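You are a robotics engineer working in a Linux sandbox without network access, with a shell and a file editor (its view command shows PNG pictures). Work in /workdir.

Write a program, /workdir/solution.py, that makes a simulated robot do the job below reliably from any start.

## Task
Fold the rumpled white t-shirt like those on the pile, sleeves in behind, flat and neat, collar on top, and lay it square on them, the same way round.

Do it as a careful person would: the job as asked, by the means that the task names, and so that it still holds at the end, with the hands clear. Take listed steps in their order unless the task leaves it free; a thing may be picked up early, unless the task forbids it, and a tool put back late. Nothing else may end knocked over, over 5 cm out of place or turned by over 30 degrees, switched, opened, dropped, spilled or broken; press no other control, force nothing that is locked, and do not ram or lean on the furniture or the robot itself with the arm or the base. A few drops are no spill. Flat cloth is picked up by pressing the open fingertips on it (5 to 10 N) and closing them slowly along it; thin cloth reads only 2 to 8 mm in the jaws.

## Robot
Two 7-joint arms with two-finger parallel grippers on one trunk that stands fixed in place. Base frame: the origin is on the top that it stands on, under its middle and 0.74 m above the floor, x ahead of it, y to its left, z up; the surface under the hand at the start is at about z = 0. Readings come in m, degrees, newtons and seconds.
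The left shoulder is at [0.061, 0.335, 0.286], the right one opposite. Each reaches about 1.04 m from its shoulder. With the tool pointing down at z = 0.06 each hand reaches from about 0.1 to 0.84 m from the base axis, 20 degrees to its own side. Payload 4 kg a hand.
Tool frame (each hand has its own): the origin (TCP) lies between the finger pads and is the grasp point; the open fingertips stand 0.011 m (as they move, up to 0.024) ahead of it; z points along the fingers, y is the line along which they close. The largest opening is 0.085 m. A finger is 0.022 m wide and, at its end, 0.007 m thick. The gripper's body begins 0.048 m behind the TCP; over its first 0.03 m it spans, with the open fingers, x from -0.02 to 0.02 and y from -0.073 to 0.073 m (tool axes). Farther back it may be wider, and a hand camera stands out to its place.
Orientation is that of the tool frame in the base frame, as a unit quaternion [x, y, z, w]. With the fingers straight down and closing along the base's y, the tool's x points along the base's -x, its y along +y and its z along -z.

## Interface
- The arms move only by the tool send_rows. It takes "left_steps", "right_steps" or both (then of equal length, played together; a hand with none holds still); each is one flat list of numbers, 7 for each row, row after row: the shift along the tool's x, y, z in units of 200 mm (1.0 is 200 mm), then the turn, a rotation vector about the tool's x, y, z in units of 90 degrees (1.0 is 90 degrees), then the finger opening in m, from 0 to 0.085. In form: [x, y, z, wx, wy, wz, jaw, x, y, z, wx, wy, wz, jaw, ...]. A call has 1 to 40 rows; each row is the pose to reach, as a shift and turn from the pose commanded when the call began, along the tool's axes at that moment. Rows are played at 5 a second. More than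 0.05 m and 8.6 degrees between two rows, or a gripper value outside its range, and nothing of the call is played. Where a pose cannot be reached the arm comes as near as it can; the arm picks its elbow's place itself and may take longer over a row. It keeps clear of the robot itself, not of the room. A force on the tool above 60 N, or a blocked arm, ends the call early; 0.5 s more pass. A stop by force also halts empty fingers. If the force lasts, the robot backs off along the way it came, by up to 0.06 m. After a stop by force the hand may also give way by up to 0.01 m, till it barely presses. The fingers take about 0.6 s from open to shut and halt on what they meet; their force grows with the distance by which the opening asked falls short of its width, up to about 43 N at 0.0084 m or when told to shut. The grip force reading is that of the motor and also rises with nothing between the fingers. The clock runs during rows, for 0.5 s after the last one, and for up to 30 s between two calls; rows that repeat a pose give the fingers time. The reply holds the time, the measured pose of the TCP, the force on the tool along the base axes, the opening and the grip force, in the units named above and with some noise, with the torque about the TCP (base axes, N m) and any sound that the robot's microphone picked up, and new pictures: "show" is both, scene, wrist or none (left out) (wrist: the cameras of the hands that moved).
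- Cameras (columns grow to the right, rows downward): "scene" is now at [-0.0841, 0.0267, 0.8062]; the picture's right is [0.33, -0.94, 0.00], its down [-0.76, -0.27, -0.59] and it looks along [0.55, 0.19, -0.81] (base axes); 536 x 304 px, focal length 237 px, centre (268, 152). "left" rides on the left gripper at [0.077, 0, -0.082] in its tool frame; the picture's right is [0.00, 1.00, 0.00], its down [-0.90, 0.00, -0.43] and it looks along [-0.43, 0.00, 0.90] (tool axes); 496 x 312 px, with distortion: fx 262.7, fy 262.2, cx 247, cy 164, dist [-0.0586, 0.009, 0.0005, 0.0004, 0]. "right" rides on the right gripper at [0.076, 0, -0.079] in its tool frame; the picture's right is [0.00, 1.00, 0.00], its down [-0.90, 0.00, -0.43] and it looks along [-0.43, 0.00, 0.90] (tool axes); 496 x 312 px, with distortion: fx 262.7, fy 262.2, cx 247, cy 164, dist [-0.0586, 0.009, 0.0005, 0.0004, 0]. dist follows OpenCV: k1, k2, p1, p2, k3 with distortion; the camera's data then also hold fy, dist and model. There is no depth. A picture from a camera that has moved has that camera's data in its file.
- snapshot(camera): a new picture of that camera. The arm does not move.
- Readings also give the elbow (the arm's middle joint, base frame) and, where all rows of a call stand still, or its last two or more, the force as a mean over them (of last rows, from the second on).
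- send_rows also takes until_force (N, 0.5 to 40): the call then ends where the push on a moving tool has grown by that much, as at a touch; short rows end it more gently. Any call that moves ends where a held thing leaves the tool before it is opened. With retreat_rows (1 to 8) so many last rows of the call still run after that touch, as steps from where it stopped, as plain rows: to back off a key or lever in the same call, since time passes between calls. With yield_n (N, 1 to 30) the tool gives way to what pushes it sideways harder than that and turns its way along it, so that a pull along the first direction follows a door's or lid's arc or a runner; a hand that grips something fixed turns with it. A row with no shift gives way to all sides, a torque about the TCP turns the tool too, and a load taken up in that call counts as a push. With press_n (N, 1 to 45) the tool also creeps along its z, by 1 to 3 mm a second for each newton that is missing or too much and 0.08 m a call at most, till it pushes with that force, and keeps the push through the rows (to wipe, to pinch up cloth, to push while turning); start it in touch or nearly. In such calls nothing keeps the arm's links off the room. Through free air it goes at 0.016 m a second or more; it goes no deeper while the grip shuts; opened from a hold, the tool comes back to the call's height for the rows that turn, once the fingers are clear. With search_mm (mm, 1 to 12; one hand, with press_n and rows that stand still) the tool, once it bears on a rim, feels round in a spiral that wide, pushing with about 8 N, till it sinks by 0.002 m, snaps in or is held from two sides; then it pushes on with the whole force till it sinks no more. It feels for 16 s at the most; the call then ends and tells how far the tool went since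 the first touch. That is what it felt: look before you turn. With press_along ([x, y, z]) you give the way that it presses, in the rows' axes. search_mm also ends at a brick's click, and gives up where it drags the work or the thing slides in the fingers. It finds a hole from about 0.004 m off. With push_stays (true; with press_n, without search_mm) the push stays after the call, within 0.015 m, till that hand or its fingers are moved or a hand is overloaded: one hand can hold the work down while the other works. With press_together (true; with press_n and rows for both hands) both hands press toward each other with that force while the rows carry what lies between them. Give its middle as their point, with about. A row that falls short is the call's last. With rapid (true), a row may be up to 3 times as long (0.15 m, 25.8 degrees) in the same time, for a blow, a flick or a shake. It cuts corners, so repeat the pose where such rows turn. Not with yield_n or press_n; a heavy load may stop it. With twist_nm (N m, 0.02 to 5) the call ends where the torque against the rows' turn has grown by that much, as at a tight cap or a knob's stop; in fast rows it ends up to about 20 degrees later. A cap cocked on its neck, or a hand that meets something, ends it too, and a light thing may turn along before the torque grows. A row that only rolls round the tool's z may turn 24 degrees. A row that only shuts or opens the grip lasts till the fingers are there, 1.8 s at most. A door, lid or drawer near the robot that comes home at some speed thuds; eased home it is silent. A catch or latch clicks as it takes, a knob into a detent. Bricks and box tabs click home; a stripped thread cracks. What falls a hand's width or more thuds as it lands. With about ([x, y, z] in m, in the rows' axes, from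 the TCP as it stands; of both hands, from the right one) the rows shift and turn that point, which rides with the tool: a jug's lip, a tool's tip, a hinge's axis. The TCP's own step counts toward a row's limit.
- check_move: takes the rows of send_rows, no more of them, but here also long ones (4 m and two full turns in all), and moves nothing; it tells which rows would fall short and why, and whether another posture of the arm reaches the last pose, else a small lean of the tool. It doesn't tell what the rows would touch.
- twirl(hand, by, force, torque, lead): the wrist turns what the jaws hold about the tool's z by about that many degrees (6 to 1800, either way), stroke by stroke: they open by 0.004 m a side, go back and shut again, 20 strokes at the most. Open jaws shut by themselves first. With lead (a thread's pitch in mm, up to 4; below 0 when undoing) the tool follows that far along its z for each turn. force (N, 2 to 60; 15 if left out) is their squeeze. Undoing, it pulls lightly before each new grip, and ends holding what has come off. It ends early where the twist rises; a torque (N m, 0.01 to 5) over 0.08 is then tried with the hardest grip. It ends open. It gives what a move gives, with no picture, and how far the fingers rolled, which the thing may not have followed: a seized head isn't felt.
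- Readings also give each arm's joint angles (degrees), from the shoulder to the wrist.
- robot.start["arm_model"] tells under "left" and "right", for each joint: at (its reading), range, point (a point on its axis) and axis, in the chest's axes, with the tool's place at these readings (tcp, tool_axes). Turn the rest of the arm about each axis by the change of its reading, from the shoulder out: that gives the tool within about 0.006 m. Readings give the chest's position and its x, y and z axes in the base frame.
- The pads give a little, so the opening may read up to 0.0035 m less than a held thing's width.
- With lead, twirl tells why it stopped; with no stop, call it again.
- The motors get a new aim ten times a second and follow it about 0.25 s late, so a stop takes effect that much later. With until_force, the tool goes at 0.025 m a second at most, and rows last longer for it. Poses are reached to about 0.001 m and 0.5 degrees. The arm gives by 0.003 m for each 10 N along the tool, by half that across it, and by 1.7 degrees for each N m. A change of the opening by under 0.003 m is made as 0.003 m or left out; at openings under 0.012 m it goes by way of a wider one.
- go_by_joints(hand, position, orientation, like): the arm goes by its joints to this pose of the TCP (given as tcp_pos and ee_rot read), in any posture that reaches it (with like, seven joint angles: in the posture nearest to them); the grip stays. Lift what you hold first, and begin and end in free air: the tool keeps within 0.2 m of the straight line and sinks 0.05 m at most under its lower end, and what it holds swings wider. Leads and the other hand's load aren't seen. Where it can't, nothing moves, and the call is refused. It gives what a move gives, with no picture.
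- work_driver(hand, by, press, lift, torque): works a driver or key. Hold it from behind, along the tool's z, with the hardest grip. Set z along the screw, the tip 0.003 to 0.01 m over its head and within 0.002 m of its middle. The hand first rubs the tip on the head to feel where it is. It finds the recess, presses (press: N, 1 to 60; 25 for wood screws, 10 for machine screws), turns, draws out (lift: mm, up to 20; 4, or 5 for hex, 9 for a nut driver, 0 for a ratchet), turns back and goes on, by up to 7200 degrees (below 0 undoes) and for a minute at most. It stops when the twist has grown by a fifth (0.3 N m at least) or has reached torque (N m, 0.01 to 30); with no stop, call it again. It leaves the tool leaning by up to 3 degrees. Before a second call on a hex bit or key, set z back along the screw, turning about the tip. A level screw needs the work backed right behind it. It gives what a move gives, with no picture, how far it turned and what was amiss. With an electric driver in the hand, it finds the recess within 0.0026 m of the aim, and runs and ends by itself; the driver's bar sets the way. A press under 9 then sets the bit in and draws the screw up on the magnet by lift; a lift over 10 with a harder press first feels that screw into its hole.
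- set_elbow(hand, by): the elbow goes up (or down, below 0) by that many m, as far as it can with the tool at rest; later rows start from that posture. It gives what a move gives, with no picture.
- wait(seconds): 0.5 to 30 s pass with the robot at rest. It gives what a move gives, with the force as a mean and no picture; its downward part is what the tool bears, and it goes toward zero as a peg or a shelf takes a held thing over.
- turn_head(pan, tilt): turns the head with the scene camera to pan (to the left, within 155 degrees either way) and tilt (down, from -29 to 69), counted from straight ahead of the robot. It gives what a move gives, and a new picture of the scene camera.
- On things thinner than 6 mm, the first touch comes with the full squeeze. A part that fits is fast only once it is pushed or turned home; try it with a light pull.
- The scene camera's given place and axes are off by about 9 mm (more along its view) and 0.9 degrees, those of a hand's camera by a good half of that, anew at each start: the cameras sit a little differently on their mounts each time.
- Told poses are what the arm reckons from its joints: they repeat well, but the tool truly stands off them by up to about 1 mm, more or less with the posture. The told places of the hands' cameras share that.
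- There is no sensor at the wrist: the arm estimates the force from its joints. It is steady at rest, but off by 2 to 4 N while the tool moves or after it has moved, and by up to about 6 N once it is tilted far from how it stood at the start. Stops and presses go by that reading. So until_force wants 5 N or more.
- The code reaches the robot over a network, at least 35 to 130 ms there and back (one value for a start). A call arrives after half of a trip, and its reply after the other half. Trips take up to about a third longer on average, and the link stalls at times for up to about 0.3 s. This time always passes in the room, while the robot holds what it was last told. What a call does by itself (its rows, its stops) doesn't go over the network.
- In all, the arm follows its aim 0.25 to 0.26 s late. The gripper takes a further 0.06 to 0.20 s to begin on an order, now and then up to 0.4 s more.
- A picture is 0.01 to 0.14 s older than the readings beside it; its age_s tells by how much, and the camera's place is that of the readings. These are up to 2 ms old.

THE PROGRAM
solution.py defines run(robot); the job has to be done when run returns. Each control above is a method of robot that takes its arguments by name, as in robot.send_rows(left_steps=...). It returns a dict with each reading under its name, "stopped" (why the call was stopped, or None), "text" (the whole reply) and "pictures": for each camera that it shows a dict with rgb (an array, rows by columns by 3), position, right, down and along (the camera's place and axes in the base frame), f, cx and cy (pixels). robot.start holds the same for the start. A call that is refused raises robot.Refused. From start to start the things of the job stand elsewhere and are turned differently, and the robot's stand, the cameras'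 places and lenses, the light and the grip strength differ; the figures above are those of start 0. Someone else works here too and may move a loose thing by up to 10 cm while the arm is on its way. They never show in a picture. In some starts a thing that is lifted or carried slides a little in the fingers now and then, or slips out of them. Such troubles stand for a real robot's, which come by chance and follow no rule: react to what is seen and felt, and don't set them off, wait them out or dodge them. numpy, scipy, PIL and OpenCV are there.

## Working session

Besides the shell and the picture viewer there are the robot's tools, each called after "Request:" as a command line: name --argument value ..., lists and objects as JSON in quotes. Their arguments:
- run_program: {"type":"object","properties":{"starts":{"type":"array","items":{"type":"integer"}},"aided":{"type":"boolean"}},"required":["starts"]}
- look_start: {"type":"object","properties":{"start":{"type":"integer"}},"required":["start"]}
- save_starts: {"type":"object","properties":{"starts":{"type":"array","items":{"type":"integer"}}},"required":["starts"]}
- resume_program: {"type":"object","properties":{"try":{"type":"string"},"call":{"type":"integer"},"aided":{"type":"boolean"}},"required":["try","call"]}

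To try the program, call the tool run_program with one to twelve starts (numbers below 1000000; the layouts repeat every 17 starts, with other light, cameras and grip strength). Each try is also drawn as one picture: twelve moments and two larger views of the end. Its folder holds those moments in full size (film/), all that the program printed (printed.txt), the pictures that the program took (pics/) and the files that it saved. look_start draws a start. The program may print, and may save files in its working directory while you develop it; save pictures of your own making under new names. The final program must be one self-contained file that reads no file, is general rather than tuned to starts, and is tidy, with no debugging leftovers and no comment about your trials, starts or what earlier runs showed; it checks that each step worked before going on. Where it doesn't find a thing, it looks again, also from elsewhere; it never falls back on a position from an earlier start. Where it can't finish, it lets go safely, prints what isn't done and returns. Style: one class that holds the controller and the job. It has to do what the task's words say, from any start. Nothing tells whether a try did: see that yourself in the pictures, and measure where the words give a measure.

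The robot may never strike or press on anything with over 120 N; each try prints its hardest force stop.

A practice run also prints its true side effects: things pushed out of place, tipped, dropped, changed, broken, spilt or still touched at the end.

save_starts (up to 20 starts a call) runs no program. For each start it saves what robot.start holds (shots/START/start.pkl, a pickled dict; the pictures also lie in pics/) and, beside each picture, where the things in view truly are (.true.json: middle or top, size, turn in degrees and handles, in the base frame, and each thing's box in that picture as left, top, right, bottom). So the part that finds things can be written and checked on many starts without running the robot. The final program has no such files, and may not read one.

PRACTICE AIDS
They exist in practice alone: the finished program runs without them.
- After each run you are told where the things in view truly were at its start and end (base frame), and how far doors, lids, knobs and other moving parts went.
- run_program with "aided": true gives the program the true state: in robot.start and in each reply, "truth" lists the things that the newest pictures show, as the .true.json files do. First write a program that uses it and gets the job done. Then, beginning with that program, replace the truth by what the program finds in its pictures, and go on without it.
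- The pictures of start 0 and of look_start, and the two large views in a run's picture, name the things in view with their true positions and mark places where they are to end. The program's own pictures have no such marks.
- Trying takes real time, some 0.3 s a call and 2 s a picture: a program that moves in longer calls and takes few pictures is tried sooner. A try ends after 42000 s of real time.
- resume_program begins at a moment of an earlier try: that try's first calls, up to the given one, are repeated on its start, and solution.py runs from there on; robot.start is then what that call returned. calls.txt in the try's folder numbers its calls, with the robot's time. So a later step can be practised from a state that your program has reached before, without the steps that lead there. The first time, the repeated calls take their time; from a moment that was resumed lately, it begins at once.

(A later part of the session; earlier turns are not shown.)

```bash
cd /workdir && sed -n 1,620p job.py
```

```text
"""Spreads out a rumpled t-shirt, folds it and lays it on the pile of folded ones.

Places on the table are complex numbers x + iy in the base frame, directions are
complex numbers of length 1. A hand's pose is [x, y, z, yaw, lean x, lean y, jaw]:
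the tool points down with its x at azimuth yaw, then its fingers tip along lean.
On the shirt, the real part runs from the hem to the collar, the imaginary part across.
"""
from contextlib import contextmanager
from itertools import product
from types import SimpleNamespace

import cv2
import numpy as np
from scipy import ndimage, optimize
from scipy.sparse.csgraph import dijkstra
from scipy.spatial.transform import Rotation

HANDS = ("left", "right")
OTHER = {"left": "right", "right": "left"}
BASE = {"left": 0.06 + 0.33j, "right": 0.06 - 0.33j}
SHOULDER_Z, UPPER_ARM, FOREARM, HAND = 0.286, 0.421, 0.314, 0.31
# Balls that stand for an arm: place between shoulder (0), elbow, wrist and TCP (3), shift along the tool's x, radius.
BALLS = np.array([[0.25, 0, 0.06], [0.5, 0, 0.052], [0.75, 0, 0.05], [1, 0, 0.06], [1.25, 0, 0.055], [1.5, 0, 0.048],
                  [1.75, 0, 0.045], [2, 0, 0.055], [2.25, 0, 0.045], [2.47, 0.02, 0.052], [2.68, 0.075, 0.033],
                  [2.8, 0, 0.048], [3, 0, 0.022]], "f4")
RADII = BALLS[:, 2]
MAST = -0.15
STAND = np.array([[0.015, 0, 0.09, 0.045], [-0.05, 0, 0.14, 0.07], [-0.12, 0, 0.14, 0.06], [-0.1, 0, 0.8, 0.1]]
                 + [[MAST, 0, z, 0.05] for z in np.arange(0.24, 0.75, 0.08)]
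                 + [[b.real, b.imag, z, r] for b in BASE.values()
                    for z, r in ((0.04, 0.05), (0.12, 0.05), (0.2, 0.055), (0.286, 0.075))], "f4")
EASY_RANGE = np.radians([[-150, -15, -130, 38, -150, -103, -150], [150, 100, 130, 133, 150, 103, 150]])
RANGE_SCALE = np.radians([8, 12, 12, 4.5, 8, 4.5, 8])
LOW_LEANS = np.radians([0, 10, -10, 21, -21, 32, -32])      # about the closing line, near the table
WIDE_LEANS = np.radians([0, 14, -14, 30, -30, 45, -45])
HIGH_LEANS = np.radians([0, 16, 32, 46, 60, -14, -28])      # away from the arm's base, in the air
PUSH_LEANS = np.radians([[0, 6, -6, 12, -12, 20, 28], [24, 26, 28, 30, 33, 36, 40]])    # toward the pile: bare, loaded
FINGER = 0.024          # how far the shut fingertips stand ahead of the TCP
BITE = 0.032            # how far from the cloth's edge the inner finger lands
SIDE_BITE, DEEP_BITE = 0.028, 0.044
OPENING = 0.03          # of the fingers, as they come down on one or two layers of cloth
SWEEP = 0.03            # how far the opened fingers brush on over an edge that they have laid down
HOVER = 0.125
PUSH = 0.2              # the longest push on the pile between two looks at it
EASY_SPOT = 0.42 + 0j   # where both hands reach well
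ROUNDS = 5              # how often the job is begun at the most
FEASIBLE = 12.0         # highest cost of a movement that is still tried

HALF_PATTERN = np.array([0.157j, 0.255 + 0.157j, 0.24 + 0.185j, 0.305 + 0.245j,
                         0.387 + 0.128j, 0.425 + 0.058j, 0.41 + 0.025j])
PATTERN = np.concatenate([HALF_PATTERN, HALF_PATTERN[::-1].conj()])
HALF_WIDTH, LENGTH, MIDDLE = 0.157, 0.425, 0.22
# Corners to hold the shirt by: where one lies, the way into the cloth there and how far the shirt then hangs down.
HOLDS = {"shoulders": (0.389 + 0.125j, -1, 0.389 - BITE), "hem": (0.135j, 1, LENGTH - BITE)}
ARC = np.radians([0, 45, 90, 135, 180])
NOTHING = np.zeros(0, complex)
RIM = np.array([1 + 1j, 1j, -1 + 1j, -1, -1 - 1j, -1j, 1 - 1j, 1]) / 2
CELL = 0.0025
WHITE = -0.42 - 0.07j   # the tint of white cloth against that of the table


def unit(v):
    return v / np.maximum(np.abs(v), 1e-9)


def dot(a, b):
    return (a * np.conj(b)).real


def vector(at, z):
    return np.stack(np.broadcast_arrays(np.real(at), np.imag(at), z), -1)


def place(v):
    return v[..., 0] + 1j * v[..., 1]


def pose(at, z, yaw, lean=0j, jaw=0.0):
    return np.stack(np.broadcast_arrays(np.real(at), np.imag(at), z, yaw, np.real(lean), np.imag(lean), jaw), -1)


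def changed(p, shift=0j, z=None, jaw=None):
    return pose(place(p) + shift, p[2] if z is None else z, p[3], place(p[4:]), p[6] if jaw is None else jaw)


def tool_axes(p):
    """The tool's x and z axes at a pose."""
    lean, flat = place(p[..., 4:]), np.exp(1j * p[..., 3])
    angle, way = np.abs(lean), unit(lean)
    along = dot(flat, way)
    return (vector(flat + along * way * (np.cos(angle) - 1), along * np.sin(angle)),
            vector(way * np.sin(angle), -np.cos(angle)))


def rotation(p):
    x, z = tool_axes(p)
    return Rotation.from_matrix(np.stack([x, np.cross(z, x), z], -1))


def between(keys, parts):
    """Cuts each stretch between key poses into equal parts."""
    steps = keys[..., :-1, None, :] + np.arange(parts)[:, None] / parts * np.diff(keys, axis=-2)[..., None, :]
    return np.concatenate([steps.reshape(*keys.shape[:-2], -1, keys.shape[-1]), keys[..., -1:, :]], -2)


def combinations(*choices):
    """Every combination of the choices, as one flat array for each."""
    return [part.ravel() for part in np.meshgrid(*choices)]


def over(value, limit, scale):
    """A cost that grows with the square of what goes beyond a limit."""
    return (np.maximum(value - limit, 0) / scale) ** 2


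def box_distance(at, box):
    local = (at - box.centre) / box.way
    a, b = np.abs(local.real) - box.length / 2, np.abs(local.imag) - box.width / 2
    return np.hypot(np.maximum(a, 0), np.maximum(b, 0)) + np.minimum(np.maximum(a, b), 0)


def rim_of(box):
    """Corners and middles of the sides of a box, in its own frame."""
    return RIM.real * box.length + 1j * RIM.imag * box.width


def grid(centre, half, cell=CELL):
    steps = np.arange(-half, half, cell)
    return centre + steps[:, None] + 1j * steps


def sample(image, cells, at, order=1):
    """The values of a top view at any places."""
    index = (np.asarray(at) - cells[0, 0]) / (cells[1, 0] - cells[0, 0]).real
    values = ndimage.map_coordinates(image.astype("f4", copy=False), [index.real.ravel(), index.imag.ravel()],
                                     order=order, mode="nearest")
    return values.reshape(index.shape)


def grown(mask, cells):
    disc = cv2.getStructuringElement(cv2.MORPH_ELLIPSE, (2 * abs(cells) + 1,) * 2)
    return (cv2.dilate if cells > 0 else cv2.erode)(mask.astype("u1"), disc) > 0


def groove_depth(shade):
    """How much darker than its two sides each cell is."""
    return cv2.morphologyEx(shade, cv2.MORPH_BLACKHAT, cv2.getStructuringElement(cv2.MORPH_ELLIPSE, (9, 9)))


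def border(mask):
    """Row and column of each cell round a blob, in their order."""
    contours = cv2.findContours(mask.astype("u1"), cv2.RETR_EXTERNAL, cv2.CHAIN_APPROX_NONE)[0]
    return tuple(max(contours, key=len)[:, 0, ::-1].T)


class Mishap(Exception):
    """A step did not work; the shirt has to be looked at again."""


class Misshapen(Exception):
    """The shirt has lost its shape and has to be spread out anew."""


class Stuck(Exception):
    """The job cannot go on."""


class ShirtFolder:
    def __init__(self, robot):
        self.robot, self.now = robot, robot.start
        self.jaw, self.trail = {hand: 0.085 for hand in HANDS}, {}
        self.edges, self.pile, self.view, self.last_seen = [], None, None, None
        self.home, self.loaded, self.camera_shifts = None, False, {}
        self.load_shift, self.load_turn = 0, 1
        self.random, self.doubt, self.round = np.random.default_rng(0), 0.0, 0
        self.barred = {hand: np.zeros((0, 3)) for hand in HANDS}
        self.senses = {hand: np.sign(self.chain(hand, np.zeros(7))[1].sum(-1)) for hand in HANDS}
        self.pattern_cells = grid(MIDDLE, 0.6)
        inside = np.zeros(self.pattern_cells.shape, "u1")
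        corners = (PATTERN - self.pattern_cells[0, 0]) / CELL
        cv2.fillPoly(inside, [np.round(16 * np.c_[corners.imag, corners.real]).astype("i4")], 1, shift=4)
        self.pattern_field = (CELL * (ndimage.distance_transform_edt(1 - inside)
                                      - ndimage.distance_transform_edt(inside) + inside)).astype("f4")
        self.creases = self.list_creases()
        self.folding_places = self.pushes = None

    # ---------------------------------------------------------------- the arms

    def joints(self, hand):
        return np.radians(self.now[hand + "_joint angles"])

    def pose_of(self, hand, yaw_near=0.0):
        at = np.array(self.now[hand + "_tcp_pos"])
        axes = Rotation.from_quat(self.now[hand + "_ee_rot"]).as_matrix()
        lean = unit(place(axes[:, 2])) * np.arccos(np.clip(-axes[2, 2], -1, 1))
        flat = place(Rotation.from_rotvec([-lean.imag, lean.real, 0]).apply(axes[:, 0]))
        return pose(place(at), at[2], yaw_near + np.angle(flat * np.exp(-1j * yaw_near)), lean, self.jaw[hand])

    def chain(self, hand, q):
        """Points of the joints and the TCP, axes of the joints and the tool's axes at joint angles q."""
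        model = self.robot.start["arm_model"][hand]
        known = np.array(model["point"] + [model["tcp"]]) + self.robot.start["chest position"]
        turn, points, axes = np.eye(3), [np.broadcast_to(known[0], (*q.shape[:-1], 3))], []
        for axis, link, angle in zip(np.array(model["axis"]), np.diff(known, axis=0),
                                     np.moveaxis(q - np.radians(model["at"]), -1, 0)[..., None, None]):
            cross = np.cross(np.eye(3), axis)
            turn = turn @ (np.eye(3) + np.sin(angle) * cross + (1 - np.cos(angle)) * (cross @ cross))
            axes.append(turn @ axis)
            points.append(points[-1] + turn @ link)
        return np.stack(points, -2), np.stack(axes, -2), turn @ np.transpose(model["tool_axes"])

    def posture(self, hand, p):
        """The joint angles for poses, with the elbow straight up."""
        x, z = tool_axes(p)
        wrist = p[..., :3] - HAND * z
        out, height = place(wrist) - BASE[hand], wrist[..., 2] - SHOULDER_Z
        span = np.clip(np.hypot(np.abs(out), height), 0.12, UPPER_ARM + FOREARM - 1e-4)
        shoulder = np.arctan2(np.abs(out), height) - np.arccos(
            (UPPER_ARM ** 2 + span ** 2 - FOREARM ** 2) / (2 * UPPER_ARM * span))
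        elbow = np.arccos((span ** 2 - UPPER_ARM ** 2 - FOREARM ** 2) / (2 * UPPER_ARM * FOREARM))

        def on_forearm(v):
            level = place(v) / unit(out)
            upright = (v[..., 2] + 1j * level.real) * np.exp(-1j * (shoulder + elbow))
            return upright.imag + 1j * level.imag, upright.real

        (x_across, x_along), (z_across, z_along) = on_forearm(x), on_forearm(z)
        roll = np.angle(z_across ** 2) / 2
        bend = np.arctan2(dot(z_across, np.exp(1j * roll)), z_along)
        x_across, rough = x_across * np.exp(-1j * roll), np.angle(out) - p[..., 3]
        spin = x_along * np.sin(bend) - x_across.real * np.cos(bend) - 1j * x_across.imag
        spin = rough + np.angle(spin * np.exp(-1j * rough))
        return np.stack([np.angle(out), shoulder, 0 * roll, elbow, roll, bend, spin], -1) * self.senses[hand]

    def follow(self, hand, q, poses):
        """The joint angles that an arm goes through along poses: it moves its joints as little as it can."""
        x, z = tool_axes(poses)
        goals, passed = np.stack([x, np.cross(z, x), z], -1), []
        for i in range(poses.shape[-2]):
            points, axes, tool = self.chain(hand, q)
            effect = np.concatenate([np.cross(axes, points[..., 7:, :] - points[..., :7, :]), axes], -1)
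            miss = np.concatenate([poses[..., i, :3] - points[..., 7, :],
                                   np.cross(tool, goals[..., i, :, :], axis=-2).sum(-1) / 2], -1)
            step = effect @ np.linalg.solve(effect.swapaxes(-1, -2) @ effect + 1e-4 * np.eye(6), miss[..., None])
            q = q + np.clip(step[..., 0], -0.6, 0.6)
            passed.append(q)
        return np.stack(passed, -2)

    def strain(self, hand, q, p=None):
        """The cost of postures of one arm that are to reach poses p, and the balls that stand for the arm."""
        points, _, tool = self.chain(hand, q)
        shares = np.array([np.interp(BALLS[:, 0], range(4), one) for one in np.eye(4)]).T
        body = (shares @ points[..., 1::2, :] + BALLS[:, 1:2] * tool[..., None, :, 0]).astype("f4")
        gap = (self.distances(body[..., 5:, :], STAND[:, :3]) - RADII[5:, None] - STAND[:, 3]).min((-1, -2))
        cost = over(0.03, gap, 0.012) + over(0.05, points[..., 7, 0], 0.05) + over(q, EASY_RANGE[1], RANGE_SCALE).sum(-1)
        cost += over(EASY_RANGE[0], q, RANGE_SCALE * [1, 1, 1, 2.2, 1, 1, 1]).sum(-1) + over(0.4, q[..., 3], 0.07)
        camera, floor = body[..., -3, :], 0.0
        if self.pile:
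            floor = np.maximum(self.pile.top - np.maximum(box_distance(place(camera), self.pile) - 0.02, 0), 0)
        from_trunk = np.hypot(np.abs(place(points[..., 7, :])), np.maximum(points[..., 7, 2] - 0.12, 0))
        cost += over(floor + 0.036, camera[..., 2], 0.007) + over(0.115, from_trunk, 0.012)
        cost += over(0.16, np.abs(place(points[..., 5, :]) - MAST), 0.012)
        cost += 7 * (np.linalg.norm(camera[..., None, :] - self.barred[hand], axis=-1) < 0.04).sum(-1)
        if p is not None:
            cost += over(np.linalg.norm(points[..., 7, :] - p[..., :3], axis=-1), 0.025, 0.005)
        return cost + over(0.065, self.wall_gap(body), 0.0115), body

    def bar(self, hand, q):
        """Makes later plans avoid a posture that the robot could not take; it is known by its camera's place."""
        self.barred[hand] = np.r_[self.barred[hand], self.strain(hand, q)[1][None, -3]]

    def wall_gap(self, body):
        """How far the balls of an arm are from the walls, and from shelves that may hang there above the head."""
        gaps = [np.ones(body.shape[:-1])]
        for normal, distance, is_wall in self.edges:
            if is_wall:
                away = distance - dot(place(body), normal)
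                gaps += [away, np.hypot(np.maximum(away - 0.2, 0), np.maximum(0.77 - body[..., 2], 0)) + 0.025]
        return (np.min(gaps, axis=0) - RADII).min(-1)

    @staticmethod
    def distances(a, b):
        squares = (a * a).sum(-1)[..., None] + (b * b).sum(-1)[..., None, :] - 2 * a @ b.swapaxes(-1, -2)
        return np.sqrt(np.maximum(squares, 0))

    def clash(self, one, other):
        """The cost of each posture of one arm together with each posture of the other."""
        flat = [body.reshape(*body.shape[:-3], -1, 3) for body in (one, other)]
        gaps = self.distances(*flat) - np.tile(RADII, other.shape[-3])
        gaps = gaps.reshape(*gaps.shape[:-2], one.shape[-3], len(RADII), -1) - RADII[:, None]
        gaps = gaps.min(-2)
        return over(0.04, gaps.reshape(*gaps.shape[:-1], -1, len(RADII)).min(-1), 0.013)

    # ------------------------------------------------------------------ moving

    def rows_through(self, ways, step, turn=7.5):
        """Cuts the ways through key poses into rows, as many for each hand."""
        keys = np.array([[self.pose_of(hand, way[0][3]), *way] for hand, way in ways.items()])
< truncated lines 299-383 >
...4
            gaps = self.wall_gap(bodies[hand])
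            cost[gaps.min(-1) < np.minimum(0.025, gaps[..., 0] - 0.002)] = np.inf
            costs[hand] = cost
        n = len(q)
        graph, each = np.zeros((n, n, n, n)), np.arange(n)
        for hand, edges in zip(HANDS, (graph, graph.transpose(1, 0, 3, 2))):
            clash = self.clash(bodies[hand], bodies[OTHER[hand]][each, each, 0])
            weights = (costs[hand][..., None] + clash).sum(2)
            weights[clash.max(2) > np.maximum(clash[:, :, [0, -1]].max(2) + 1, 7)] = 0
            weights[np.abs(stops[hand] - stops[hand][:, None]).max(-1) < 0.03] = 1e-3
            edges[:, each, :, each] = weights.transpose(2, 0, 1)
        after = dijkstra(graph.reshape(n * n, -1).T, indices=n + 1, return_predecessors=True)[1]
        node, moves = 0, []
        while node != n + 1:
            if after[node] < 0:
                raise Mishap("the arms have no clear way there")
            moves += [(hand, stops[hand][b]) for hand, a, b in zip(HANDS, divmod(node, n), divmod(after[node], n))
                      if np.abs(stops[hand][b] - stops[hand][a]).max() >= 0.03]
            node = after[node]
        return moves

    def travel(self, goals):
        """Takes empty hands through the air to postures."""
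        low = {hand: [changed(self.pose_of(hand), z=HOVER)] for hand in HANDS if self.pose_of(hand)[2] < HOVER - 0.02}
        if low:
            self.move(low)
        for hand, q in self.route(goals):
            points, _, tool = self.chain(hand, q)
            try:
                self.now = self.robot.go_by_joints(hand=hand, position=points[7].tolist(), like=np.degrees(q).tolist(),
                                                   orientation=Rotation.from_matrix(tool).as_quat().tolist())
            except self.robot.Refused as refusal:
                self.bar(hand, q)
                raise Mishap(f"the {hand} hand cannot get there: {refusal}")
            if self.now["stopped"]:
                raise Mishap(f"the {hand} hand was held up: {self.now['stopped']}")

    def parking(self, hand, other_postures, target):
        """A posture that keeps an arm out of the other's way and off a place, and its cost."""
        q = np.array([self.joints(hand), *self.rests(hand, 10)])
        cost, body = self.strain(hand, q)
        cost += self.clash(body, self.strain(OTHER[hand], other_postures)[1]).max(1) * 3
        cost += over(0.34, np.abs(place(body[:, 7:]) - target).min(1), 0.1) + over(0.2, body[:, -1, 2], 0.05)
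        cost += np.abs(q - q[0])[:, :4].max(1) + over(0, body[:, -1, 0], 0.1)
        cost += 50 * (self.wall_gap(self.strain(hand, np.linspace(q[0], q, 7))[1]).min(0) < -0.03)
        cost += self.doubt * self.random.random(len(cost))
        return q[cost.argmin()], cost.min()

    # ---------------------------------------------------------------- planning

    def room(self, at, with_pile=True):
        """How far a place on the table is from its edges and from what stands on it."""
        gaps = [distance - dot(at, normal) for normal, distance, _ in self.edges]
        gaps += [np.abs(at - base) - 0.05 for base in BASE.values()]
        gaps += [np.abs(at) - 0.045, np.abs(at - np.clip(np.real(at), -0.16, 0)) - 0.03]
        if self.pile and with_pile:
            gaps.append(box_distance(at, self.pile))
        return np.min(gaps, axis=0)

    def easiest_poses(self, at, z, across, hands, leans, tip=0.0):
        """Which way round and how leaning the tools stand best at the key poses; also the cost of that."""
        costs, bodies, poses, n = [], [], [], leans.shape[-1]
        for i, hand in enumerate(hands):
            here, height = at[:, i, :, None, None], z[:, i, :, None, None]
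            out = unit(here - BASE[hand])
            yaw = np.unwrap(np.angle(across[:, i]))[..., None, None] + np.array([[np.pi / 2], [-np.pi / 2]])
            twist = yaw - np.angle(out)
            yaw = yaw - 2 * np.pi * np.round((twist.max(1) + twist.min(1))[:, None] / (4 * np.pi))
            lean = np.where(height < 0.19, 1j * across[:, i, :, None, None] * leans, out * HIGH_LEANS)
            options = pose(here - tip * unit(lean) * np.sin(np.abs(lean)), height, yaw, lean).reshape(*at.shape[::2], 2 * n, 7)
            cost, body = self.strain(hand, self.posture(hand, options), options)
            costs.append(cost + self.awkwardness(options) + 0.02 * np.repeat(yaw - np.angle(out), n, 2)[..., 0] ** 2)
            bodies.append(body)
            poses.append(options.reshape(*at.shape[::2], 2, n, 7))
        count, keys = costs[0].shape[:2]
        if len(hands) == 1:
            total = costs[0].reshape(count, keys, 2, n)
        else:
            total = costs[0][..., None] + costs[1][..., None, :] + self.clash(*bodies)
            total = total.reshape(count, keys, 2, n, 2, n).swapaxes(3, 4).reshape(count, keys, 4, n * n)
        least = total.min(-1)
        summed = 0.7 * least.max(1) + 0.3 * least.mean(1)
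        each, key, flips = np.arange(count)[:, None], np.arange(keys), summed.argmin(1)[:, None]
        leans = total[each, key, flips].argmin(-1)
        choices = [(flips, leans)] if len(hands) == 1 else [(flips // 2, leans // n), (flips % 2, leans % n)]
        return summed.min(1), np.stack([p[each, key, flip, lean] for p, (flip, lean) in zip(poses, choices)], 1)

    @staticmethod
    def awkwardness(p):
        """The cost of a lean, which matters most close to the table."""
        return (np.abs(place(p[..., 4:])) / np.interp(p[..., 2], [0.05, 0.06, 0.1, 0.12], [0.33, 0.55, 0.55, 1.2])) ** 2

    def rehearse(self, poses, hands, parts):
        """The cost of going through key poses from the best of three elbow places, and the postures to start from."""
        costs, bodies, starts = [], [], []
        for hand, keys in zip(hands, poses.swapaxes(0, 1)):
            way = np.concatenate([keys[:, [0, 0]], between(keys, parts)], 1)[:, None]
            swivels = np.array([[0], [0.6], [-0.6]]) * [-0.6, 0, 1, 0, -0.3, 0, 0] * self.senses[hand]
            q = self.follow(hand, self.posture(hand, keys[:, :1]) + swivels, way)[:, :, 2:]
            cost, body = self.strain(hand, q, way[:, :, 2:])
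            cost += over(0.0, q[..., 1] * self.senses[hand][1], 0.25)
            if len(hands) == 1:
                cost += over(0.28, np.abs(place(way[:, :, 2:]) - BASE[OTHER[hand]]), 0.07)
            costs.append((cost + self.awkwardness(keys).max(1)[:, None, None] + [[0], [0.2], [0.2]]).swapaxes(1, 2))
            bodies.append(body.swapaxes(1, 2))
            starts.append(q[:, :, 0])
        total = costs[0]
        if len(hands) == 2:
            total = (costs[0][..., None] + costs[1][..., None, :] + self.clash(*bodies)).reshape(*total.shape[:2], 9)
        summed = 0.7 * total.max(1) + 0.3 * total.mean(1)
        choices = np.unravel_index(summed.argmin(1), (3,) * len(hands))
        return summed.min(1), np.stack([q[np.arange(len(q)), i] for q, i in zip(starts, choices)], 1)

    def plan(self, at, z, across, sweep=SWEEP, leans=LOW_LEANS, hover=HOVER, tip=FINGER):
        """Cost, hands, tool poses and first postures for ways of one or two pinches.

        at, z and across (the line along which the fingers close) are indexed by candidate, pinch and key pose.
        The poses begin with one above where the open fingers land; they end with the sweep and one above that.
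        """
        at, z, across = (np.pad(part, ((0, 0), (0, 0), (1, 2)), "edge") for part in np.broadcast_arrays(at, z, across))
        at[..., 0] -= 0.7 * OPENING * across[..., 0] * (tip > 0)
        at[..., -2:] += (sweep * unit(at[..., -3] - at[..., -4]))[..., None]
        z[..., [0, -2, -1]] = np.maximum(z[..., [0, -2, -1]] + [0, 0.01, 0], [hover, 0, hover])
        count, pinches = at.shape[:2]
        plan = SimpleNamespace(cost=np.full(count, 1e3), hands=np.zeros((count, pinches), object), inward=across[..., 0],
                               poses=np.zeros((*at.shape, 7)), postures=np.zeros((count, pinches, 7)))
        for hands, first in product((HANDS[:pinches], HANDS[::-1][:pinches]), range(0, count, 64)):
            reach = np.abs(at[first:first + 64] - np.array([[BASE[hand]] for hand in hands])).max((1, 2))
            some = first + np.flatnonzero(reach < 0.95)
            if len(some):
                cost, poses = self.easiest_poses(at[some], z[some], across[some], hands, leans, tip)
                hopeful = cost < np.minimum(plan.cost[some], 3 * FEASIBLE)
                some, poses = some[hopeful], poses[hopeful]
            if len(some):
                cost, postures = self.rehearse(poses, hands, 4)
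                better = cost < plan.cost[some]
                for name, found in (("cost", cost), ("poses", poses), ("postures", postures)):
                    vars(plan)[name][some[better]] = found[better]
                plan.hands[some[better]] = hands
        return plan

    def choose(self, plan, extra=0.0):
        """The best of a plan's candidates, after a finer rehearsal of the likeliest; after mishaps the choice varies."""
        extra = extra + self.random.normal(0, self.doubt, len(plan.cost))
        likely = np.argsort(plan.cost + extra + 1e2 * (plan.cost > FEASIBLE))[:8]
        for i in likely[plan.cost[likely] < 1e3]:
            (plan.cost[i],), (plan.postures[i],) = self.rehearse(plan.poses[[i]], plan.hands[i], 12)
        total = plan.cost + extra + 1e2 * (plan.cost > FEASIBLE)
        best = likely[total[likely].argmin()]
        return SimpleNamespace(index=best, total=total[best], **{name: part[best] for name, part in vars(plan).items()})

    def crowding(self, origin, way, points, margin=0.03):
        """The cost of cloth with these points lying at each of the given places."""
        room = self.room(origin[:, None] + way[:, None] * points)
        return over(margin, room, 0.02).max(1) + 0.1 * over(margin, room, 0.02).sum(1)

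    def placements(self, points, handled, count, margin=0.03):
        """Roomy places and turns for cloth whose handled points are to be in reach."""
        spots = grid(0.3, 0.6, 0.015).ravel()
        spots = spots[(self.room(spots) > 0.06) & (spots.real > 0)]
        found = []
        for way in np.exp(1j * np.radians(np.arange(0, 360, 7.5))):
            origin = spots - way * points.mean()
            reach = np.abs((origin[:, None] + way * handled)[..., None] - np.array(list(BASE.values())))
            awkward = over(reach, 0.58, 0.06) + over(0.3, reach, 0.07)
            found.append((origin, np.full(len(origin), way), awkward.min(-1).max(-1) + 0.3 * awkward.mean((-1, -2))))
        origin, way, awkward = (np.array(part) for part in zip(*found))
        crowding = np.array([self.crowding(*row, points, margin) for row in zip(origin, way)])
        picks = []
        for turn, cost in enumerate(crowding + awkward):
            for _ in range(count):
                best = cost.argmin()
                if cost[best] < (crowding + awkward).min() + 20:
                    picks.append((turn, best))
                cost = cost + 2.0 * np.exp(-(np.abs(origin[turn] - origin[turn, best]) / 0.04) ** 2)
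                cost[best] = np.inf
        picks = tuple(np.array(picks).T)
        return origin[picks], way[picks], crowding[picks]

    # ------------------------------------------------------------------ seeing

    def hiders(self, camera):
        """Balls that stand for the parts of the robot that a camera may see."""
        balls = [STAND[STAND[:, 2] < 0.6] + [0, 0, 0, 0.008]]
        for hand in HANDS:
            p = self.pose_of(hand)
            x, z = tool_axes(p)
            joints = [vector(BASE[hand], SHOULDER_Z), np.array(self.now[hand + "_elbow"]), p[:3] - HAND * z]
            links = [np.linspace(a, b, 10) for a, b in zip(joints, joints[1:])]
            if hand == camera:
                y, width = np.cross(z, x), self.now[hand + "_grip_width"]
                balls += [[[*(p[:3] + side * y * (width / 2 + out) + ahead * z), radius]] for side in (1, -1)
                          for ahead, out, radius in ((0.012, 0.004, 0.017), (-0.005, 0.007, 0.019),
                                                     (-0.022, 0.012, 0.022), (-0.04, 0.018, 0.026))]
            else:
                links += [np.linspace(joints[2], p[:3] - 0.03 * z, 8), [p[:3] + 0.06 * x - 0.1 * z]]
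            balls += [np.c_[link, np.full(len(link), 0.068)] for link in links]
        return np.concatenate(balls)

    def picture(self, camera):
        """The newest picture of a camera, with the camera's place corrected."""
        picture, (right, down) = self.now["pictures"][camera], self.camera_shifts.get(camera, (0, 0))
        return {**picture, "position": np.dot([1, right, down], [picture[name] for name in ("position", "right", "down")])}

    @staticmethod
    def flattened(picture, cells, z):
        """A picture as it maps onto a level plane, and where it reaches."""
        rays = vector(cells, z) - picture["position"]
        depth = np.maximum(rays @ picture["along"], 1e-3)
        x, y = rays @ picture["right"] / depth, rays @ picture["down"] / depth
        k1, k2, p1, p2, k3 = picture.get("dist", np.zeros(5))
        r2 = np.minimum(x * x + y * y, 2.5)
        gain = 1 + r2 * (k1 + r2 * (k2 + r2 * k3))
        u = picture["cx"] + picture["f"] * (x * gain + 2 * p1 * x * y + p2 * (r2 + 2 * x * x))
        v = picture["cy"] + picture.get("fy", picture["f"]) * (y * gain + p1 * (r2 + 2 * y * y) + 2 * p2 * x * y)
        rows, columns = picture["rgb"].shape[:2]
        inside = (u > 1) & (u < columns - 2) & (v > 1) & (v < rows - 2)
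        rgb = cv2.remap(np.asarray(picture["rgb"]), u.astype("f4"), v.astype("f4"), cv2.INTER_LINEAR)
        return rgb.astype("f4"), inside

    def top_view(self, camera, cells, z=0.004, with_pile=True, bare=True):
        """The newest picture of a camera as seen from above, sorted into table (sampled where bare), cloth and print."""
        picture = self.picture(camera)
        rgb, seen = self.flattened(picture, cells, z)
        eye, balls = np.asarray(picture["position"]), self.hiders(camera)
        rays = vector(cells[1::3, 1::3], z) - eye
        along = (rays / np.linalg.norm(rays, axis=-1, keepdims=True)) @ (balls[:, :3] - eye).T
        hidden = ((along > 0) & (((balls[:, :3] - eye) ** 2).sum(1) - along ** 2 < balls[:, 3] ** 2)).any(-1)
        seen &= cv2.resize(hidden.astype("f4"), cells.shape) < 0.3
        if camera != "scene" and eye[2] > 0.35:
            self.refine_edges(picture, cells, seen)
        free = self.room(cells, with_pile) > 0.01 if self.edges else np.abs(cells) < 0.35
        off_pile = np.ones(cells.shape)
        if self.pile and with_pile:
            off_pile = box_distance(cells + (place(eye) - cells) * self.pile.top / eye[2], self.pile)
        on_pile, seen = seen & (off_pile < -0.012), seen & (off_pile > 0.008)
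        logs = np.log(cv2.GaussianBlur(rgb, (0, 0), 0.7) + 4)
```

```bash
cd /workdir && sed -n 296,386p job.py
```

```text
    def rows_through(self, ways, step, turn=7.5):
        """Cuts the ways through key poses into rows, as many for each hand."""
        keys = np.array([[self.pose_of(hand, way[0][3]), *way] for hand, way in ways.items()])
        rows = []
        for a, b in zip(keys.swapaxes(0, 1)[:-1], keys.swapaxes(0, 1)[1:]):
            change = b - a
            angle = np.degrees(np.linalg.norm(change[:, 3:6], axis=1) + 0.3 * np.abs(change[:, 3]) * np.minimum(
                np.linalg.norm(change[:, 4:6], axis=1), 0.5))
            count = int(np.ceil(max(1, np.linalg.norm(change[:, :3], axis=1).max() / step, angle.max() / turn)))
            rows += [a + change * (i + 1) / count for i in range(count)]
        return dict(zip(ways, np.array(rows).swapaxes(0, 1)))

    def steps_for(self, rows):
        steps = {}
        for hand, poses in rows.items():
            start = self.pose_of(hand)
            back = rotation(start).inv()
            turns = np.r_[[np.zeros(3)], (back * rotation(poses)).as_rotvec()]
            for before, turn in zip(turns, turns[1:]):
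                if np.linalg.norm(turn - before) > np.pi:
                    turn *= 1 - 2 * np.pi / np.linalg.norm(turn)
            steps[hand + "_steps"] = np.c_[back.apply(poses[:, :3] - start[:3]) / 0.2, turns[1:] / (np.pi / 2),
                                           poses[:, 6]].round(5).ravel().tolist()
        return steps

    def in_reach(self, ways):
        """Asks the robot whether the hands can go through their key poses."""
        steps = self.steps_for(self.rows_through(ways, 0.08, 20))
        try:
            return "fall short" not in self.robot.check_move(**steps)["text"]
        except self.robot.Refused:
            return True

    def rows_at_once(self, hand, poses):
        """How many rows an arm may play in one call: few near a wall, where the drift of its elbow has to be watched."""
        q = self.joints(hand)
        body = self.strain(hand, np.r_[[q], self.follow(hand, q, poses)])[1]
        gaps, moved = self.wall_gap(body), np.cumsum(np.linalg.norm(np.diff(body, axis=0), axis=-1).max(1))
        near = gaps[1:] - np.clip(0.08 * (moved - 0.1), 0, 0.04) < min(0.02, gaps[0] - 0.002)
        turned = (rotation(self.pose_of(hand)).inv() * rotation(poses)).magnitude() > 2.9
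        return min(40, int(np.argmax(np.append(near | turned, True))))

    def move(self, ways, show=None, step=0.044):
        """Takes the hands through their key poses together."""
        rows = self.rows_through(ways, step)
        while True:
            count = min(self.rows_at_once(hand, poses) for hand, poses in rows.items())
            if not count:
                raise Mishap("an arm would come too near a wall")
            last = all(count == len(poses) for poses in rows.values())
            part = {hand: poses[:count] for hand, poses in rows.items()}
            try:
                self.now = self.robot.send_rows(**self.steps_for(part), **({"show": show} if show and last else {}))
            except self.robot.Refused as refusal:
                raise Mishap(f"a move was refused: {refusal}")
            astray = {hand: np.linalg.norm(self.pose_of(hand)[:3] - poses[-1, :3]) for hand, poses in part.items()}
            if self.now["stopped"] or max(astray.values()) > 0.012:
                for hand in part:
                    width = self.now[hand + "_grip_width"]
                    self.jaw[hand] = width if width > 0.02 else 0.0
                    if not self.now["stopped"] and astray[hand] > 0.012:
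                        self.bar(hand, self.joints(hand))
                raise Mishap(f"a move ended early: {self.now['stopped'] or 'out of reach'}")
            self.jaw.update({hand: poses[-1, 6] for hand, poses in part.items()})
            if last:
                return
            rows = {hand: poses[count:] for hand, poses in rows.items()}

    def rests(self, hand, step):
        """Postures with the hand up in the air, all round an arm's base."""
        out = np.exp(1j * np.radians(np.arange(-105, 106, step)))[:, None]
        poses = pose(BASE[hand] + out * np.array([0.29, 0.36, 0.5]), np.array([0.18, 0.3, 0.3]), np.angle(out))
        return self.posture(hand, poses[np.abs(place(poses)) > 0.085])

    def route(self, goals):
        """The moves, of one arm at a time and straight in its joints, that lead clear to the goal postures."""
        stops, costs, bodies, share = {}, {}, {}, np.linspace(0, 1, 11)[:, None]
        for hand in HANDS:
            q = stops[hand] = np.array([self.joints(hand), goals.get(hand, self.joints(hand)), *self.rests(hand, 30)])
            change = q[None, :, None] - q[:, None, None]
            cost, bodies[hand] = self.strain(hand, q[:, None, None] + share * change)
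            tcp = bodies[hand][..., -1, :]
            ends = tcp[:, :, [0, -1]]
            cost += over(np.linalg.norm(tcp - np.c_[1 - share, share] @ ends, axis=-1), 0.15, 0.02)
            cost += over(np.maximum(ends[..., 2].min(-1, keepdims=True) - 0.035, HOVER - 0.02), tcp[..., 2], 0.006)
            if self.loaded:
                cost += over(self.pile.top + 0.11, tcp[..., 2], 0.01) * (box_distance(place(tcp), self.pile) < 0.08)
            cost += 0.05 + np.abs(change).max(-1) / 8 + self.doubt * self.random.random(cost.shape) ** 4
            gaps = self.wall_gap(bodies[hand])
            cost[gaps.min(-1) < np.minimum(0.025, gaps[..., 0] - 0.002)] = np.inf
            costs[hand] = cost
```

```bash
cd /workdir && sed -n 1130,1420p job.py
```

```text
        for hand in HANDS:
            p = changed(self.pose_of(hand), jaw=max(self.jaw[hand], 0.05))
            try:
                self.move({hand: [p, changed(p, z=max(p[2], HOVER))]})
            except Mishap as mishap:
                print(f"the {hand} hand stays low:", mishap)

    @staticmethod
    def laying(held, inward, lifted, end, way, turn, drop, drag, stretch=0.0):
        """Ways on which two hands lift cloth that then hangs by drop, turn it and draw it down flat along way."""
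        centre, low, high = held.mean(-1), FINGER + drop + 0.025, FINGER + drop + 0.05
        start, off = end - way * (drop + drag), (held - centre[..., None])[..., None]
        centres = np.stack(np.broadcast_arrays(centre, lifted, (lifted + start) / 2, start, end - 0.05 * way, end), 1)
        turns = np.exp(1j * np.angle(turn)[:, None] * np.array([0, 0.3, 0.65, 1, 1, 1]))[:, None]
        apart = off + unit(off) * stretch * np.array([0, 0.3, 0.5, 0.5, 0.5, 0.5])
        return (centres[:, None] + apart * turns,
                np.array([FINGER, high, high, low, 0.06, FINGER + 0.008]), np.asarray(inward)[..., None] * turns)

    # ------------------------------------------------------------ spreading out

    def draw_out(self, view, grips, level=0.0):
        """Hangs the shirt up by one of the grips, which lie on that level, and draws it down in a line; returns its end."""
        edge, inward, merit = grips
        strip = (np.linspace(-0.05, 0.48, 12)[:, None] + 1j * np.array([-0.08, 0, 0.08])).ravel()
        tip, way, cost = self.placements(strip, np.array([0, 0.46]), 4)
        cost += self.plan(tip[:, None, None] + way[:, None, None] * np.array([[0.03], [0.44]]), FINGER,
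                          way[:, None, None] * np.array([[1], [-1]])).cost
        lines = tip[:, None] + way[:, None] * np.array([-0.06, 0.2, 0.42, 0.46])
        heights = np.array([FINGER + level, 0.3, 0.56, 0.33, 0.08, FINGER + 0.008])
        dragging = self.plan(lines[:, None], heights[2:], way[:, None, None]).cost + np.abs(tip - view.centre)
        line, grip = combinations(np.argsort(cost + dragging)[:30], np.arange(len(edge)))
        held = edge[grip] + BITE * inward[grip]
        at = np.c_[held, (view.centre + 0.6 * held + 0.4 * lines[line, 0]) / 2, lines[line]]
        across = inward[grip, None] * np.exp(1j * np.angle(-way[line] / inward[grip])[:, None] * [0, 0.25, 0.55, 0.85, 1, 1])
        choice = self.choose(self.plan(at[:, None], heights, across[:, None], hover=HOVER + level),
                             cost[line] - 6 * merit[grip] + over(0.03, self.room(edge[grip], not level), 0.01))
        best = line[choice.index]
        self.handle(choice, level + 0.0005)
        self.last_seen = tip[best] + 0.23 * way[best]
        return lines[best, -1] + 0.04 * way[best]

    @staticmethod
    def far_ends(view, near):
        """The two ends of a drawn-out shirt, the one near a place first, and the ways into the cloth there."""
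        far = view.ring[np.abs(view.ring - near).argmax()]
        tips = np.array([view.ring[np.argmax(np.abs(view.ring - far) - 0.3 * np.abs(view.ring - near))], far])
        inward = np.array([unit(view.cells[view.mask & (np.abs(view.cells - tip) < 0.05)].mean() - tip) for tip in tips])
        return tips + 0.004 * inward, inward

    def spreading_places(self):
        """Places where a shirt held by two far ends can be laid so that its other corners come within reach."""
        points = (np.linspace(-0.32, 0.02, 7)[:, None] + 1j * np.linspace(-0.2, 0.2, 9)).ravel()
        origin, way, cost = self.placements(points, np.array([0.21j, -0.21j, -0.28 + 0.14j, -0.28 - 0.14j]), 5, 0.02)
        for pair, inward in (([-0.27 + 0.135j, -0.27 - 0.135j], 1), ([-0.11 + 0.17j, -0.26 - 0.03j], 0.8 - 0.6j),
                             ([-0.11 - 0.17j, -0.26 + 0.03j], 0.8 + 0.6j)):
            at = origin[:, None, None] + way[:, None, None] * np.array(pair)[:, None]
            cost = cost + 0.5 * np.minimum(self.plan(at, FINGER, inward * way[:, None, None]).cost, 3 * FEASIBLE)
        at = origin[:, None, None] + way[:, None, None] * (np.array([[0.2j], [-0.2j]]) + [-0.36, 0])
        descent = self.plan(at, FINGER + np.array([0.315, 0.008]), 1j * way[:, None, None]).cost
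        best = np.argsort(cost + descent + over(descent, 0.7 * FEASIBLE, 1))[:70]
        return origin[best], way[best], cost[best]

    def open_up(self, view, ends, inward):
        """Lifts the shirt by its two far ends and lays it out between the hands."""
        held = ends + BITE * inward
        line, places = unit(held[0] - held[1]), self.spreading_places()
        index, lifted = combinations(np.arange(len(places[0])), [held.mean(), (held.mean() + EASY_SPOT) / 2])
        origin, way, cost = (part[index] for part in places)
        turn = 1j * way / line * np.sign(dot(1j * way, line) + 1e-6)
        choice = self.choose(self.plan(*self.laying(held, inward, lifted, origin, way, turn, 0.29, 0.07)),
                             cost + np.abs(origin - 0.3 * way - held.mean()) + 5 * np.abs(lifted - held.mean()))
        self.handle(choice)
        self.last_seen = origin[choice.index] - 0.14 * way[choice.index]

    def folding_cost(self, origin, way):
        """How hard the hardest fold is for a shirt face down at each of the places, and how hard all that is left."""
        line = self.pile.width / 2
        steps = [self.side_fold(np.array([0.035 + HALF_WIDTH * 1j * side, 0.305 + 0.24j * side]), side, line) for side in (1, -1)]
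        steps.append(self.half_fold(LENGTH + np.array([1j, -1j]) * (line - 0.019), 0))
        here, turn = origin[:, None, None], way[:, None, None]
        costs = np.array([self.plan(here + turn * at[:, [0, 2, -1]], z[..., [0, 2, -1]], turn * across, 0.02).cost
                          for at, z, across in steps])
        some, stacking = costs.max(0) <= 1.5 * FEASIBLE, np.full(len(origin), 2 * FEASIBLE)
        if some.any():
            cost = self.stacking_cost(origin[some] + way[some] * (LENGTH / 4), -way[some])
            stacking[some] = np.minimum(cost - self.places_for_pile()[1][0], 2 * FEASIBLE)
        hardest = np.maximum(costs.max(0), 0.6 * stacking)
        return hardest, costs.sum(0) + 0.7 * stacking + over(hardest, 0.6 * FEASIBLE, 1.6)

    def shirt_points(self):
        points = grid(MIDDLE, 0.3, 0.05).ravel()
        return np.concatenate([points[self.pattern_distance(points) < 0], PATTERN, np.linspace(-0.14j, 0.14j, 6) - 0.015])

    def places_to_lay(self, name):
        """Good places to fold the shirt at, with lengths of drag, if it is laid there by the named corners."""
        if self.folding_places is None:
            handled = np.array([0.03 + 0.12j, 0.03 - 0.12j, 0.3 + 0.2j, 0.3 - 0.2j, 0.38])
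            origin, way, cost = self.placements(self.shirt_points(), handled, 8, 0.025)
            self.folding_places = origin, way, cost + self.folding_cost(origin, way)[1]
        index, drag = combinations(np.argsort(self.folding_places[2])[:130], [0.065, 0.13])
        origin, way, cost = (part[index] for part in self.folding_places)
        spot, sense, drop = HOLDS[name]
        held = np.array([spot, np.conj(spot)]) + sense * BITE
        at = held[:, None] + sense * (drop + drag)[:, None, None] * np.array([1, 0])
        cost = cost + self.crowding(origin + way * at[:, :, 0].mean(1), way, np.array([-0.16j, 0, 0.16j]), 0.0) - 20 * drag
        descent = self.plan(origin[:, None, None] + way[:, None, None] * at, FINGER + np.array([drop + 0.025, 0.008]),
                            way[:, None, None]).cost
        best = np.argsort(cost + descent)[:60]
        return origin[best], way[best], drag[best], cost[best]

    def plan_laying(self, view, pairs, wanted):
        """The best way to lift the shirt by a pair of corners and lay it face down where it can be folded."""
        options = []
        for pair in pairs:
            (spot, sense, drop), places = HOLDS[pair.name], self.places_to_lay(pair.name)
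            above = (pair.held.mean() + 2 * view.centre) / 3
            index, lifted = combinations(np.arange(len(places[0])), [above, pair.held.mean(), (above + EASY_SPOT) / 2, EASY_SPOT])
            origin, way, drag, cost = (part[index] for part in places)
            line = unit(pair.held[0] - pair.held[1])
            front = 1j * line * np.sign(dot(pair.front, 1j * line))
            plan = self.plan(*self.laying(pair.held, pair.inward, lifted, origin + way * (spot.real + sense * BITE),
                                          -sense * way, -sense * way / front, drop, drag, 0.008))
            plan.middle, plan.drag = origin + MIDDLE * way, drag
            cost = cost + 8 * (pair.name != wanted) + 5 * np.abs(lifted - above) + np.abs(plan.middle - view.centre)
            options.append(SimpleNamespace(name=pair.name, **vars(self.choose(plan, cost))))
        return min(options, key=lambda option: option.total, default=None)

    def flaws(self, view, shirt):
        """How far a shirt is from lying flat on its face where it can be folded: 1 is just good, infinite will not do."""
        local = (view.cells - shirt.origin) / shirt.way
        body = (np.abs(local.imag) < HALF_WIDTH) & (np.abs(local.real - MIDDLE) < 0.25)
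        body[body] = self.pattern_distance(local[body]) < -0.006
        judged = body & (view.seen | (self.room(view.cells) < -0.005))

        def bare(part):
            return 1 - view.mask[judged & part].mean() if (judged & part).any() else 0.0

        inner = grown(view.mask, -5)
        if (bare(body) > 0.06 or shirt.match < 0.8 or bare(local.real > 0.36) > 0.3
                or (view.ink & inner).sum() * CELL ** 2 > 1.2e-4):
            return {"shape": np.inf}
        grooves = groove_depth(cv2.GaussianBlur(np.log(view.rgb[..., 2] + 4), (0, 0), 1.3)) > 0.06
        middle = inner & (np.abs(local.imag) < 0.115) & (np.abs(local.real - 0.2) < 0.168)
        return {"pleats": grooves[middle].sum() * CELL ** 2 / 0.0016,
                "corners": max(bare((side * local.imag > 0.11) & (local.real < 0.06)) for side in (1, -1)) / 0.35,
                "ends": max(sum(bare((np.abs(local.imag - side * 0.06) < 0.04) & end) for end in (
                    local.real < 0.04, local.real > 0.375)) for side in (1, -1)) / 0.3,
                "place": (self.folding_cost(np.array([shirt.origin]), np.array([shirt.way]))[0][0] / FEASIBLE) ** 2}

    def spread_out(self):
        """Works on the shirt till it lies flat on its face; returns its place."""
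        drawn_end, draws, lays, held_by = None, 0, 0, None
        for _ in range(36):
            with self.recovering():
                view = self.look()
                if drawn_end is None and self.pile_astray() > 0.04:
                    self.return_pile(view.cells[view.mask][::40])
                    view = self.look()
                if drawn_end is not None and self.doubt < 2:
                    ends, inward = self.far_ends(view, drawn_end)
                    if abs(ends[0] - ends[1]) > 0.42 - 0.03 * draws:
                        self.open_up(view, ends, inward)
                        drawn_end = None
                    else:
                        drawn_end, draws = self.draw_out(view, (ends[1:], inward[1:], np.zeros(1))), draws + 1
                    continue
                shirt = self.flat_fit(view)
                worst = max(self.flaws(view, shirt).values())
                good = worst < 1 + 0.35 * max(lays - 2, 0) + 0.2 * self.doubt
                if good and (held_by == "hem" or lays > 2 or self.doubt > 1):
                    return shirt
                fit = self.recognise(view)
                pairs = self.pairs_to_hold(view, fit) if fit.match > 0.8 and view.mask.sum() * CELL ** 2 > 0.06 else []
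                choice = self.plan_laying(view, [pair for pair in pairs if pair.name == "hem" or not good],
                                          "shoulders" if held_by == "hem" else "hem")
                if good and (not choice or choice.cost > 0.7 * FEASIBLE):
                    return shirt
                if choice and choice.cost <= FEASIBLE and self.doubt < 2 and (lays % 5 < 4 or worst < 3):
                    self.handle(choice)
                    self.last_seen, held_by, lays = choice.middle, choice.name, lays + 1
                else:
                    drawn_end = self.draw_out(view, self.grips_on_outline(view))
                    draws, lays, held_by = 0, lays + (lays % 5 == 4), None
        raise Stuck("the shirt could not be spread out flat")

    # ----------------------------------------------------------------- folding

    @staticmethod
    def side_fold(edges, side, line):
        """Ways on the shirt that turn points of one side over the line at that distance from its middle."""
        sleeve = edges.real[:, None] > 0.2
        line = line + 0.001 + 0.003 * sleeve        # the yoke folds in a wide bend, so the sleeve is taken less far
        radius = np.maximum(side * edges.imag[:, None] - SIDE_BITE - line, 0.01)
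        z = FINGER + (0.75 * radius + 0.008) * np.sin(ARC) + 0.013 * ARC / np.pi
        return edges.real[:, None] + 0.013 * sleeve * ARC / np.pi + 1j * side * (line + radius * np.cos(ARC)), z, -1j * side

    @staticmethod
    def half_fold(edges, hem):
        """Ways on the shirt that take the shoulders over to just beyond the middle of the hem."""
        held, off = edges - DEEP_BITE, edges.imag - edges.imag.mean()
        radius = (hem - 0.014 + DEEP_BITE + 1j * (off + 0.004 * np.sign(off)) - held)[:, None] / 2
        z = FINGER + 0.75 * np.abs(radius) * np.sin(ARC) + 0.018 * ARC / np.pi
        return held[:, None] + radius * (1 - np.cos(ARC)), z, -1

    def plan_fold(self, shirt, at, z, inward, sweep, leans=LOW_LEANS):
        """The best way to follow ways on the shirt, pinching square to the edge or askew."""
        twists = np.array(list(product((0, 0.35, -0.35), repeat=len(at))))[..., None]
        plan = self.plan(shirt.origin + shirt.way * at, z, shirt.way * inward * np.exp(1j * twists), sweep, leans)
        return self.choose(plan, 4 * np.abs(twists).sum((1, 2)))

    def sticking_out(self, view, shirt, side, line):
        """The points of the hem and of the sleeve, toward its shoulder, that lie well beyond a fold line."""
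        local = (view.cells - shirt.origin) / shirt.way
        hidden = ~view.seen & grown(view.mask, 14) & (np.abs(local.imag) < min(shirt.reach[side], HALF_WIDTH))
        local, edges = local[view.mask | hidden & (self.pattern_distance(local) < 0)], []
        hem, local = local.real[np.abs(local.imag) < line].min(), local[side * local.imag > line + 0.018]
        for part in (local[np.abs(local.real - hem - 0.03) < 0.012], local[local.real > 0.2]):
            if len(part) > 15:
                score = side * part.imag + 0.25 * part.real
                outer = np.sort(part.real[score > np.percentile(score, 99) - 0.02])
                along = outer[len(outer) // 2]
                edges.append(along + 1j * side * np.percentile(side * part.imag[np.abs(part.real - along) < 0.012], 98))
        return np.array(edges)

    def refit(self, view, shirt, folded):
        """The place of a shirt and how far its sides reach, after the named side, if any, has been folded in."""
        def distance(at, reach):
            one, other = (reach if side == folded else shirt.reach[side] for side in (1, -1))
            return np.max([self.pattern_distance(at), at.imag - one, -at.imag - other], axis=0)

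        fits = []
        for reach in (self.pile.width / 2, HALF_WIDTH + 0.05):
            origin = view.centre - shirt.way * self.pattern_cells[distance(self.pattern_cells, reach) < 0].mean()
            fits.append(self.fitted(view, distance, [origin.real, origin.imag, np.angle(shirt.way), reach]))
        fit = min(fits, key=lambda one: one.miss - 0.03 * one.match)
        if fit.match < 0.78:
            raise Misshapen("the shirt lost its shape")
        fit.reach = {side: fit.rest[0] if side == folded else shirt.reach[side] for side in (1, -1)}
        return fit

    def fold_sides(self, shirt):
        """Folds one side and then the other onto the back, till nothing sticks out."""
        half, folds, view, side = self.pile.width / 2 - 0.002, 0, self.view, 0
        shirt.reach = {1: 1.0, -1: 1.0}
        sides = sorted((1, -1), key=lambda s: box_distance(shirt.origin + shirt.way * (MIDDLE + 0.2j * s), self.pile))
        for _ in range(10):
            with self.recovering():
                if view is None:
                    view = self.look()
                    shirt = self.refit(view, shirt, side)
                seen, view = view, None
                for side in sides:
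                    other = shirt.reach[-side]
                    line = np.clip(2 * half - other, half - 0.008, half + 0.008) if other < half + 0.025 else half
                    edges = self.sticking_out(seen, shirt, side, line if folds < 2 else max(line, half) + 0.006)
                    if len(edges):
                        break
                else:
                    return shirt
                if folds == 5:
                    break
                for some in (edges, edges[-1:]):
                    choice = self.plan_fold(shirt, *self.side_fold(some, side, line), 0.02)
                    if choice.cost <= FEASIBLE and self.doubt < 2:
                        break
                self.handle(choice, gently=True)
                folds += 1
        raise Misshapen("the sides do not stay folded")

    def fold_in_half(self, shirt):
        """Folds the collar end of the strip over to the hem; returns the way to the packet's open end."""
        view, strip_area = self.view, self.view.mask.sum()
        for _ in range(5):
            with self.recovering():
                if view is None:
                    view = self.look()
                    if view.mask.sum() < 0.7 * strip_area:
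                        return -shirt.way
                    shirt = self.refit(view, shirt, 0)
                seen, view = view, None
                local = (seen.cells[seen.mask] - shirt.origin) / shirt.way
                hem, collar = np.percentile(local.real, [0.5, 99.8])
                hem_span, span = (np.percentile(local.imag[np.abs(local.real - end) < 0.06], [2, 98]) for end in (hem, collar))
                edges = [self.edge_near(seen, shirt.origin + shirt.way * (collar + 1j * across), -shirt.way)
                         for across in span + [0.015, -0.015]]
                if None in edges:
                    break
                ways = self.half_fold((np.array(edges) - shirt.origin) / shirt.way, hem + 1j * hem_span.mean())
                tilted, upright = (self.plan_fold(shirt, *ways, 0.045, LOW_LEANS - tilt) for tilt in (0.12j, 0))
                self.handle(tilted if tilted.total < upright.total + 4 else upright, opening=DEEP_BITE + 0.002)
                self.last_seen = shirt.origin + shirt.way * LENGTH / 4
```

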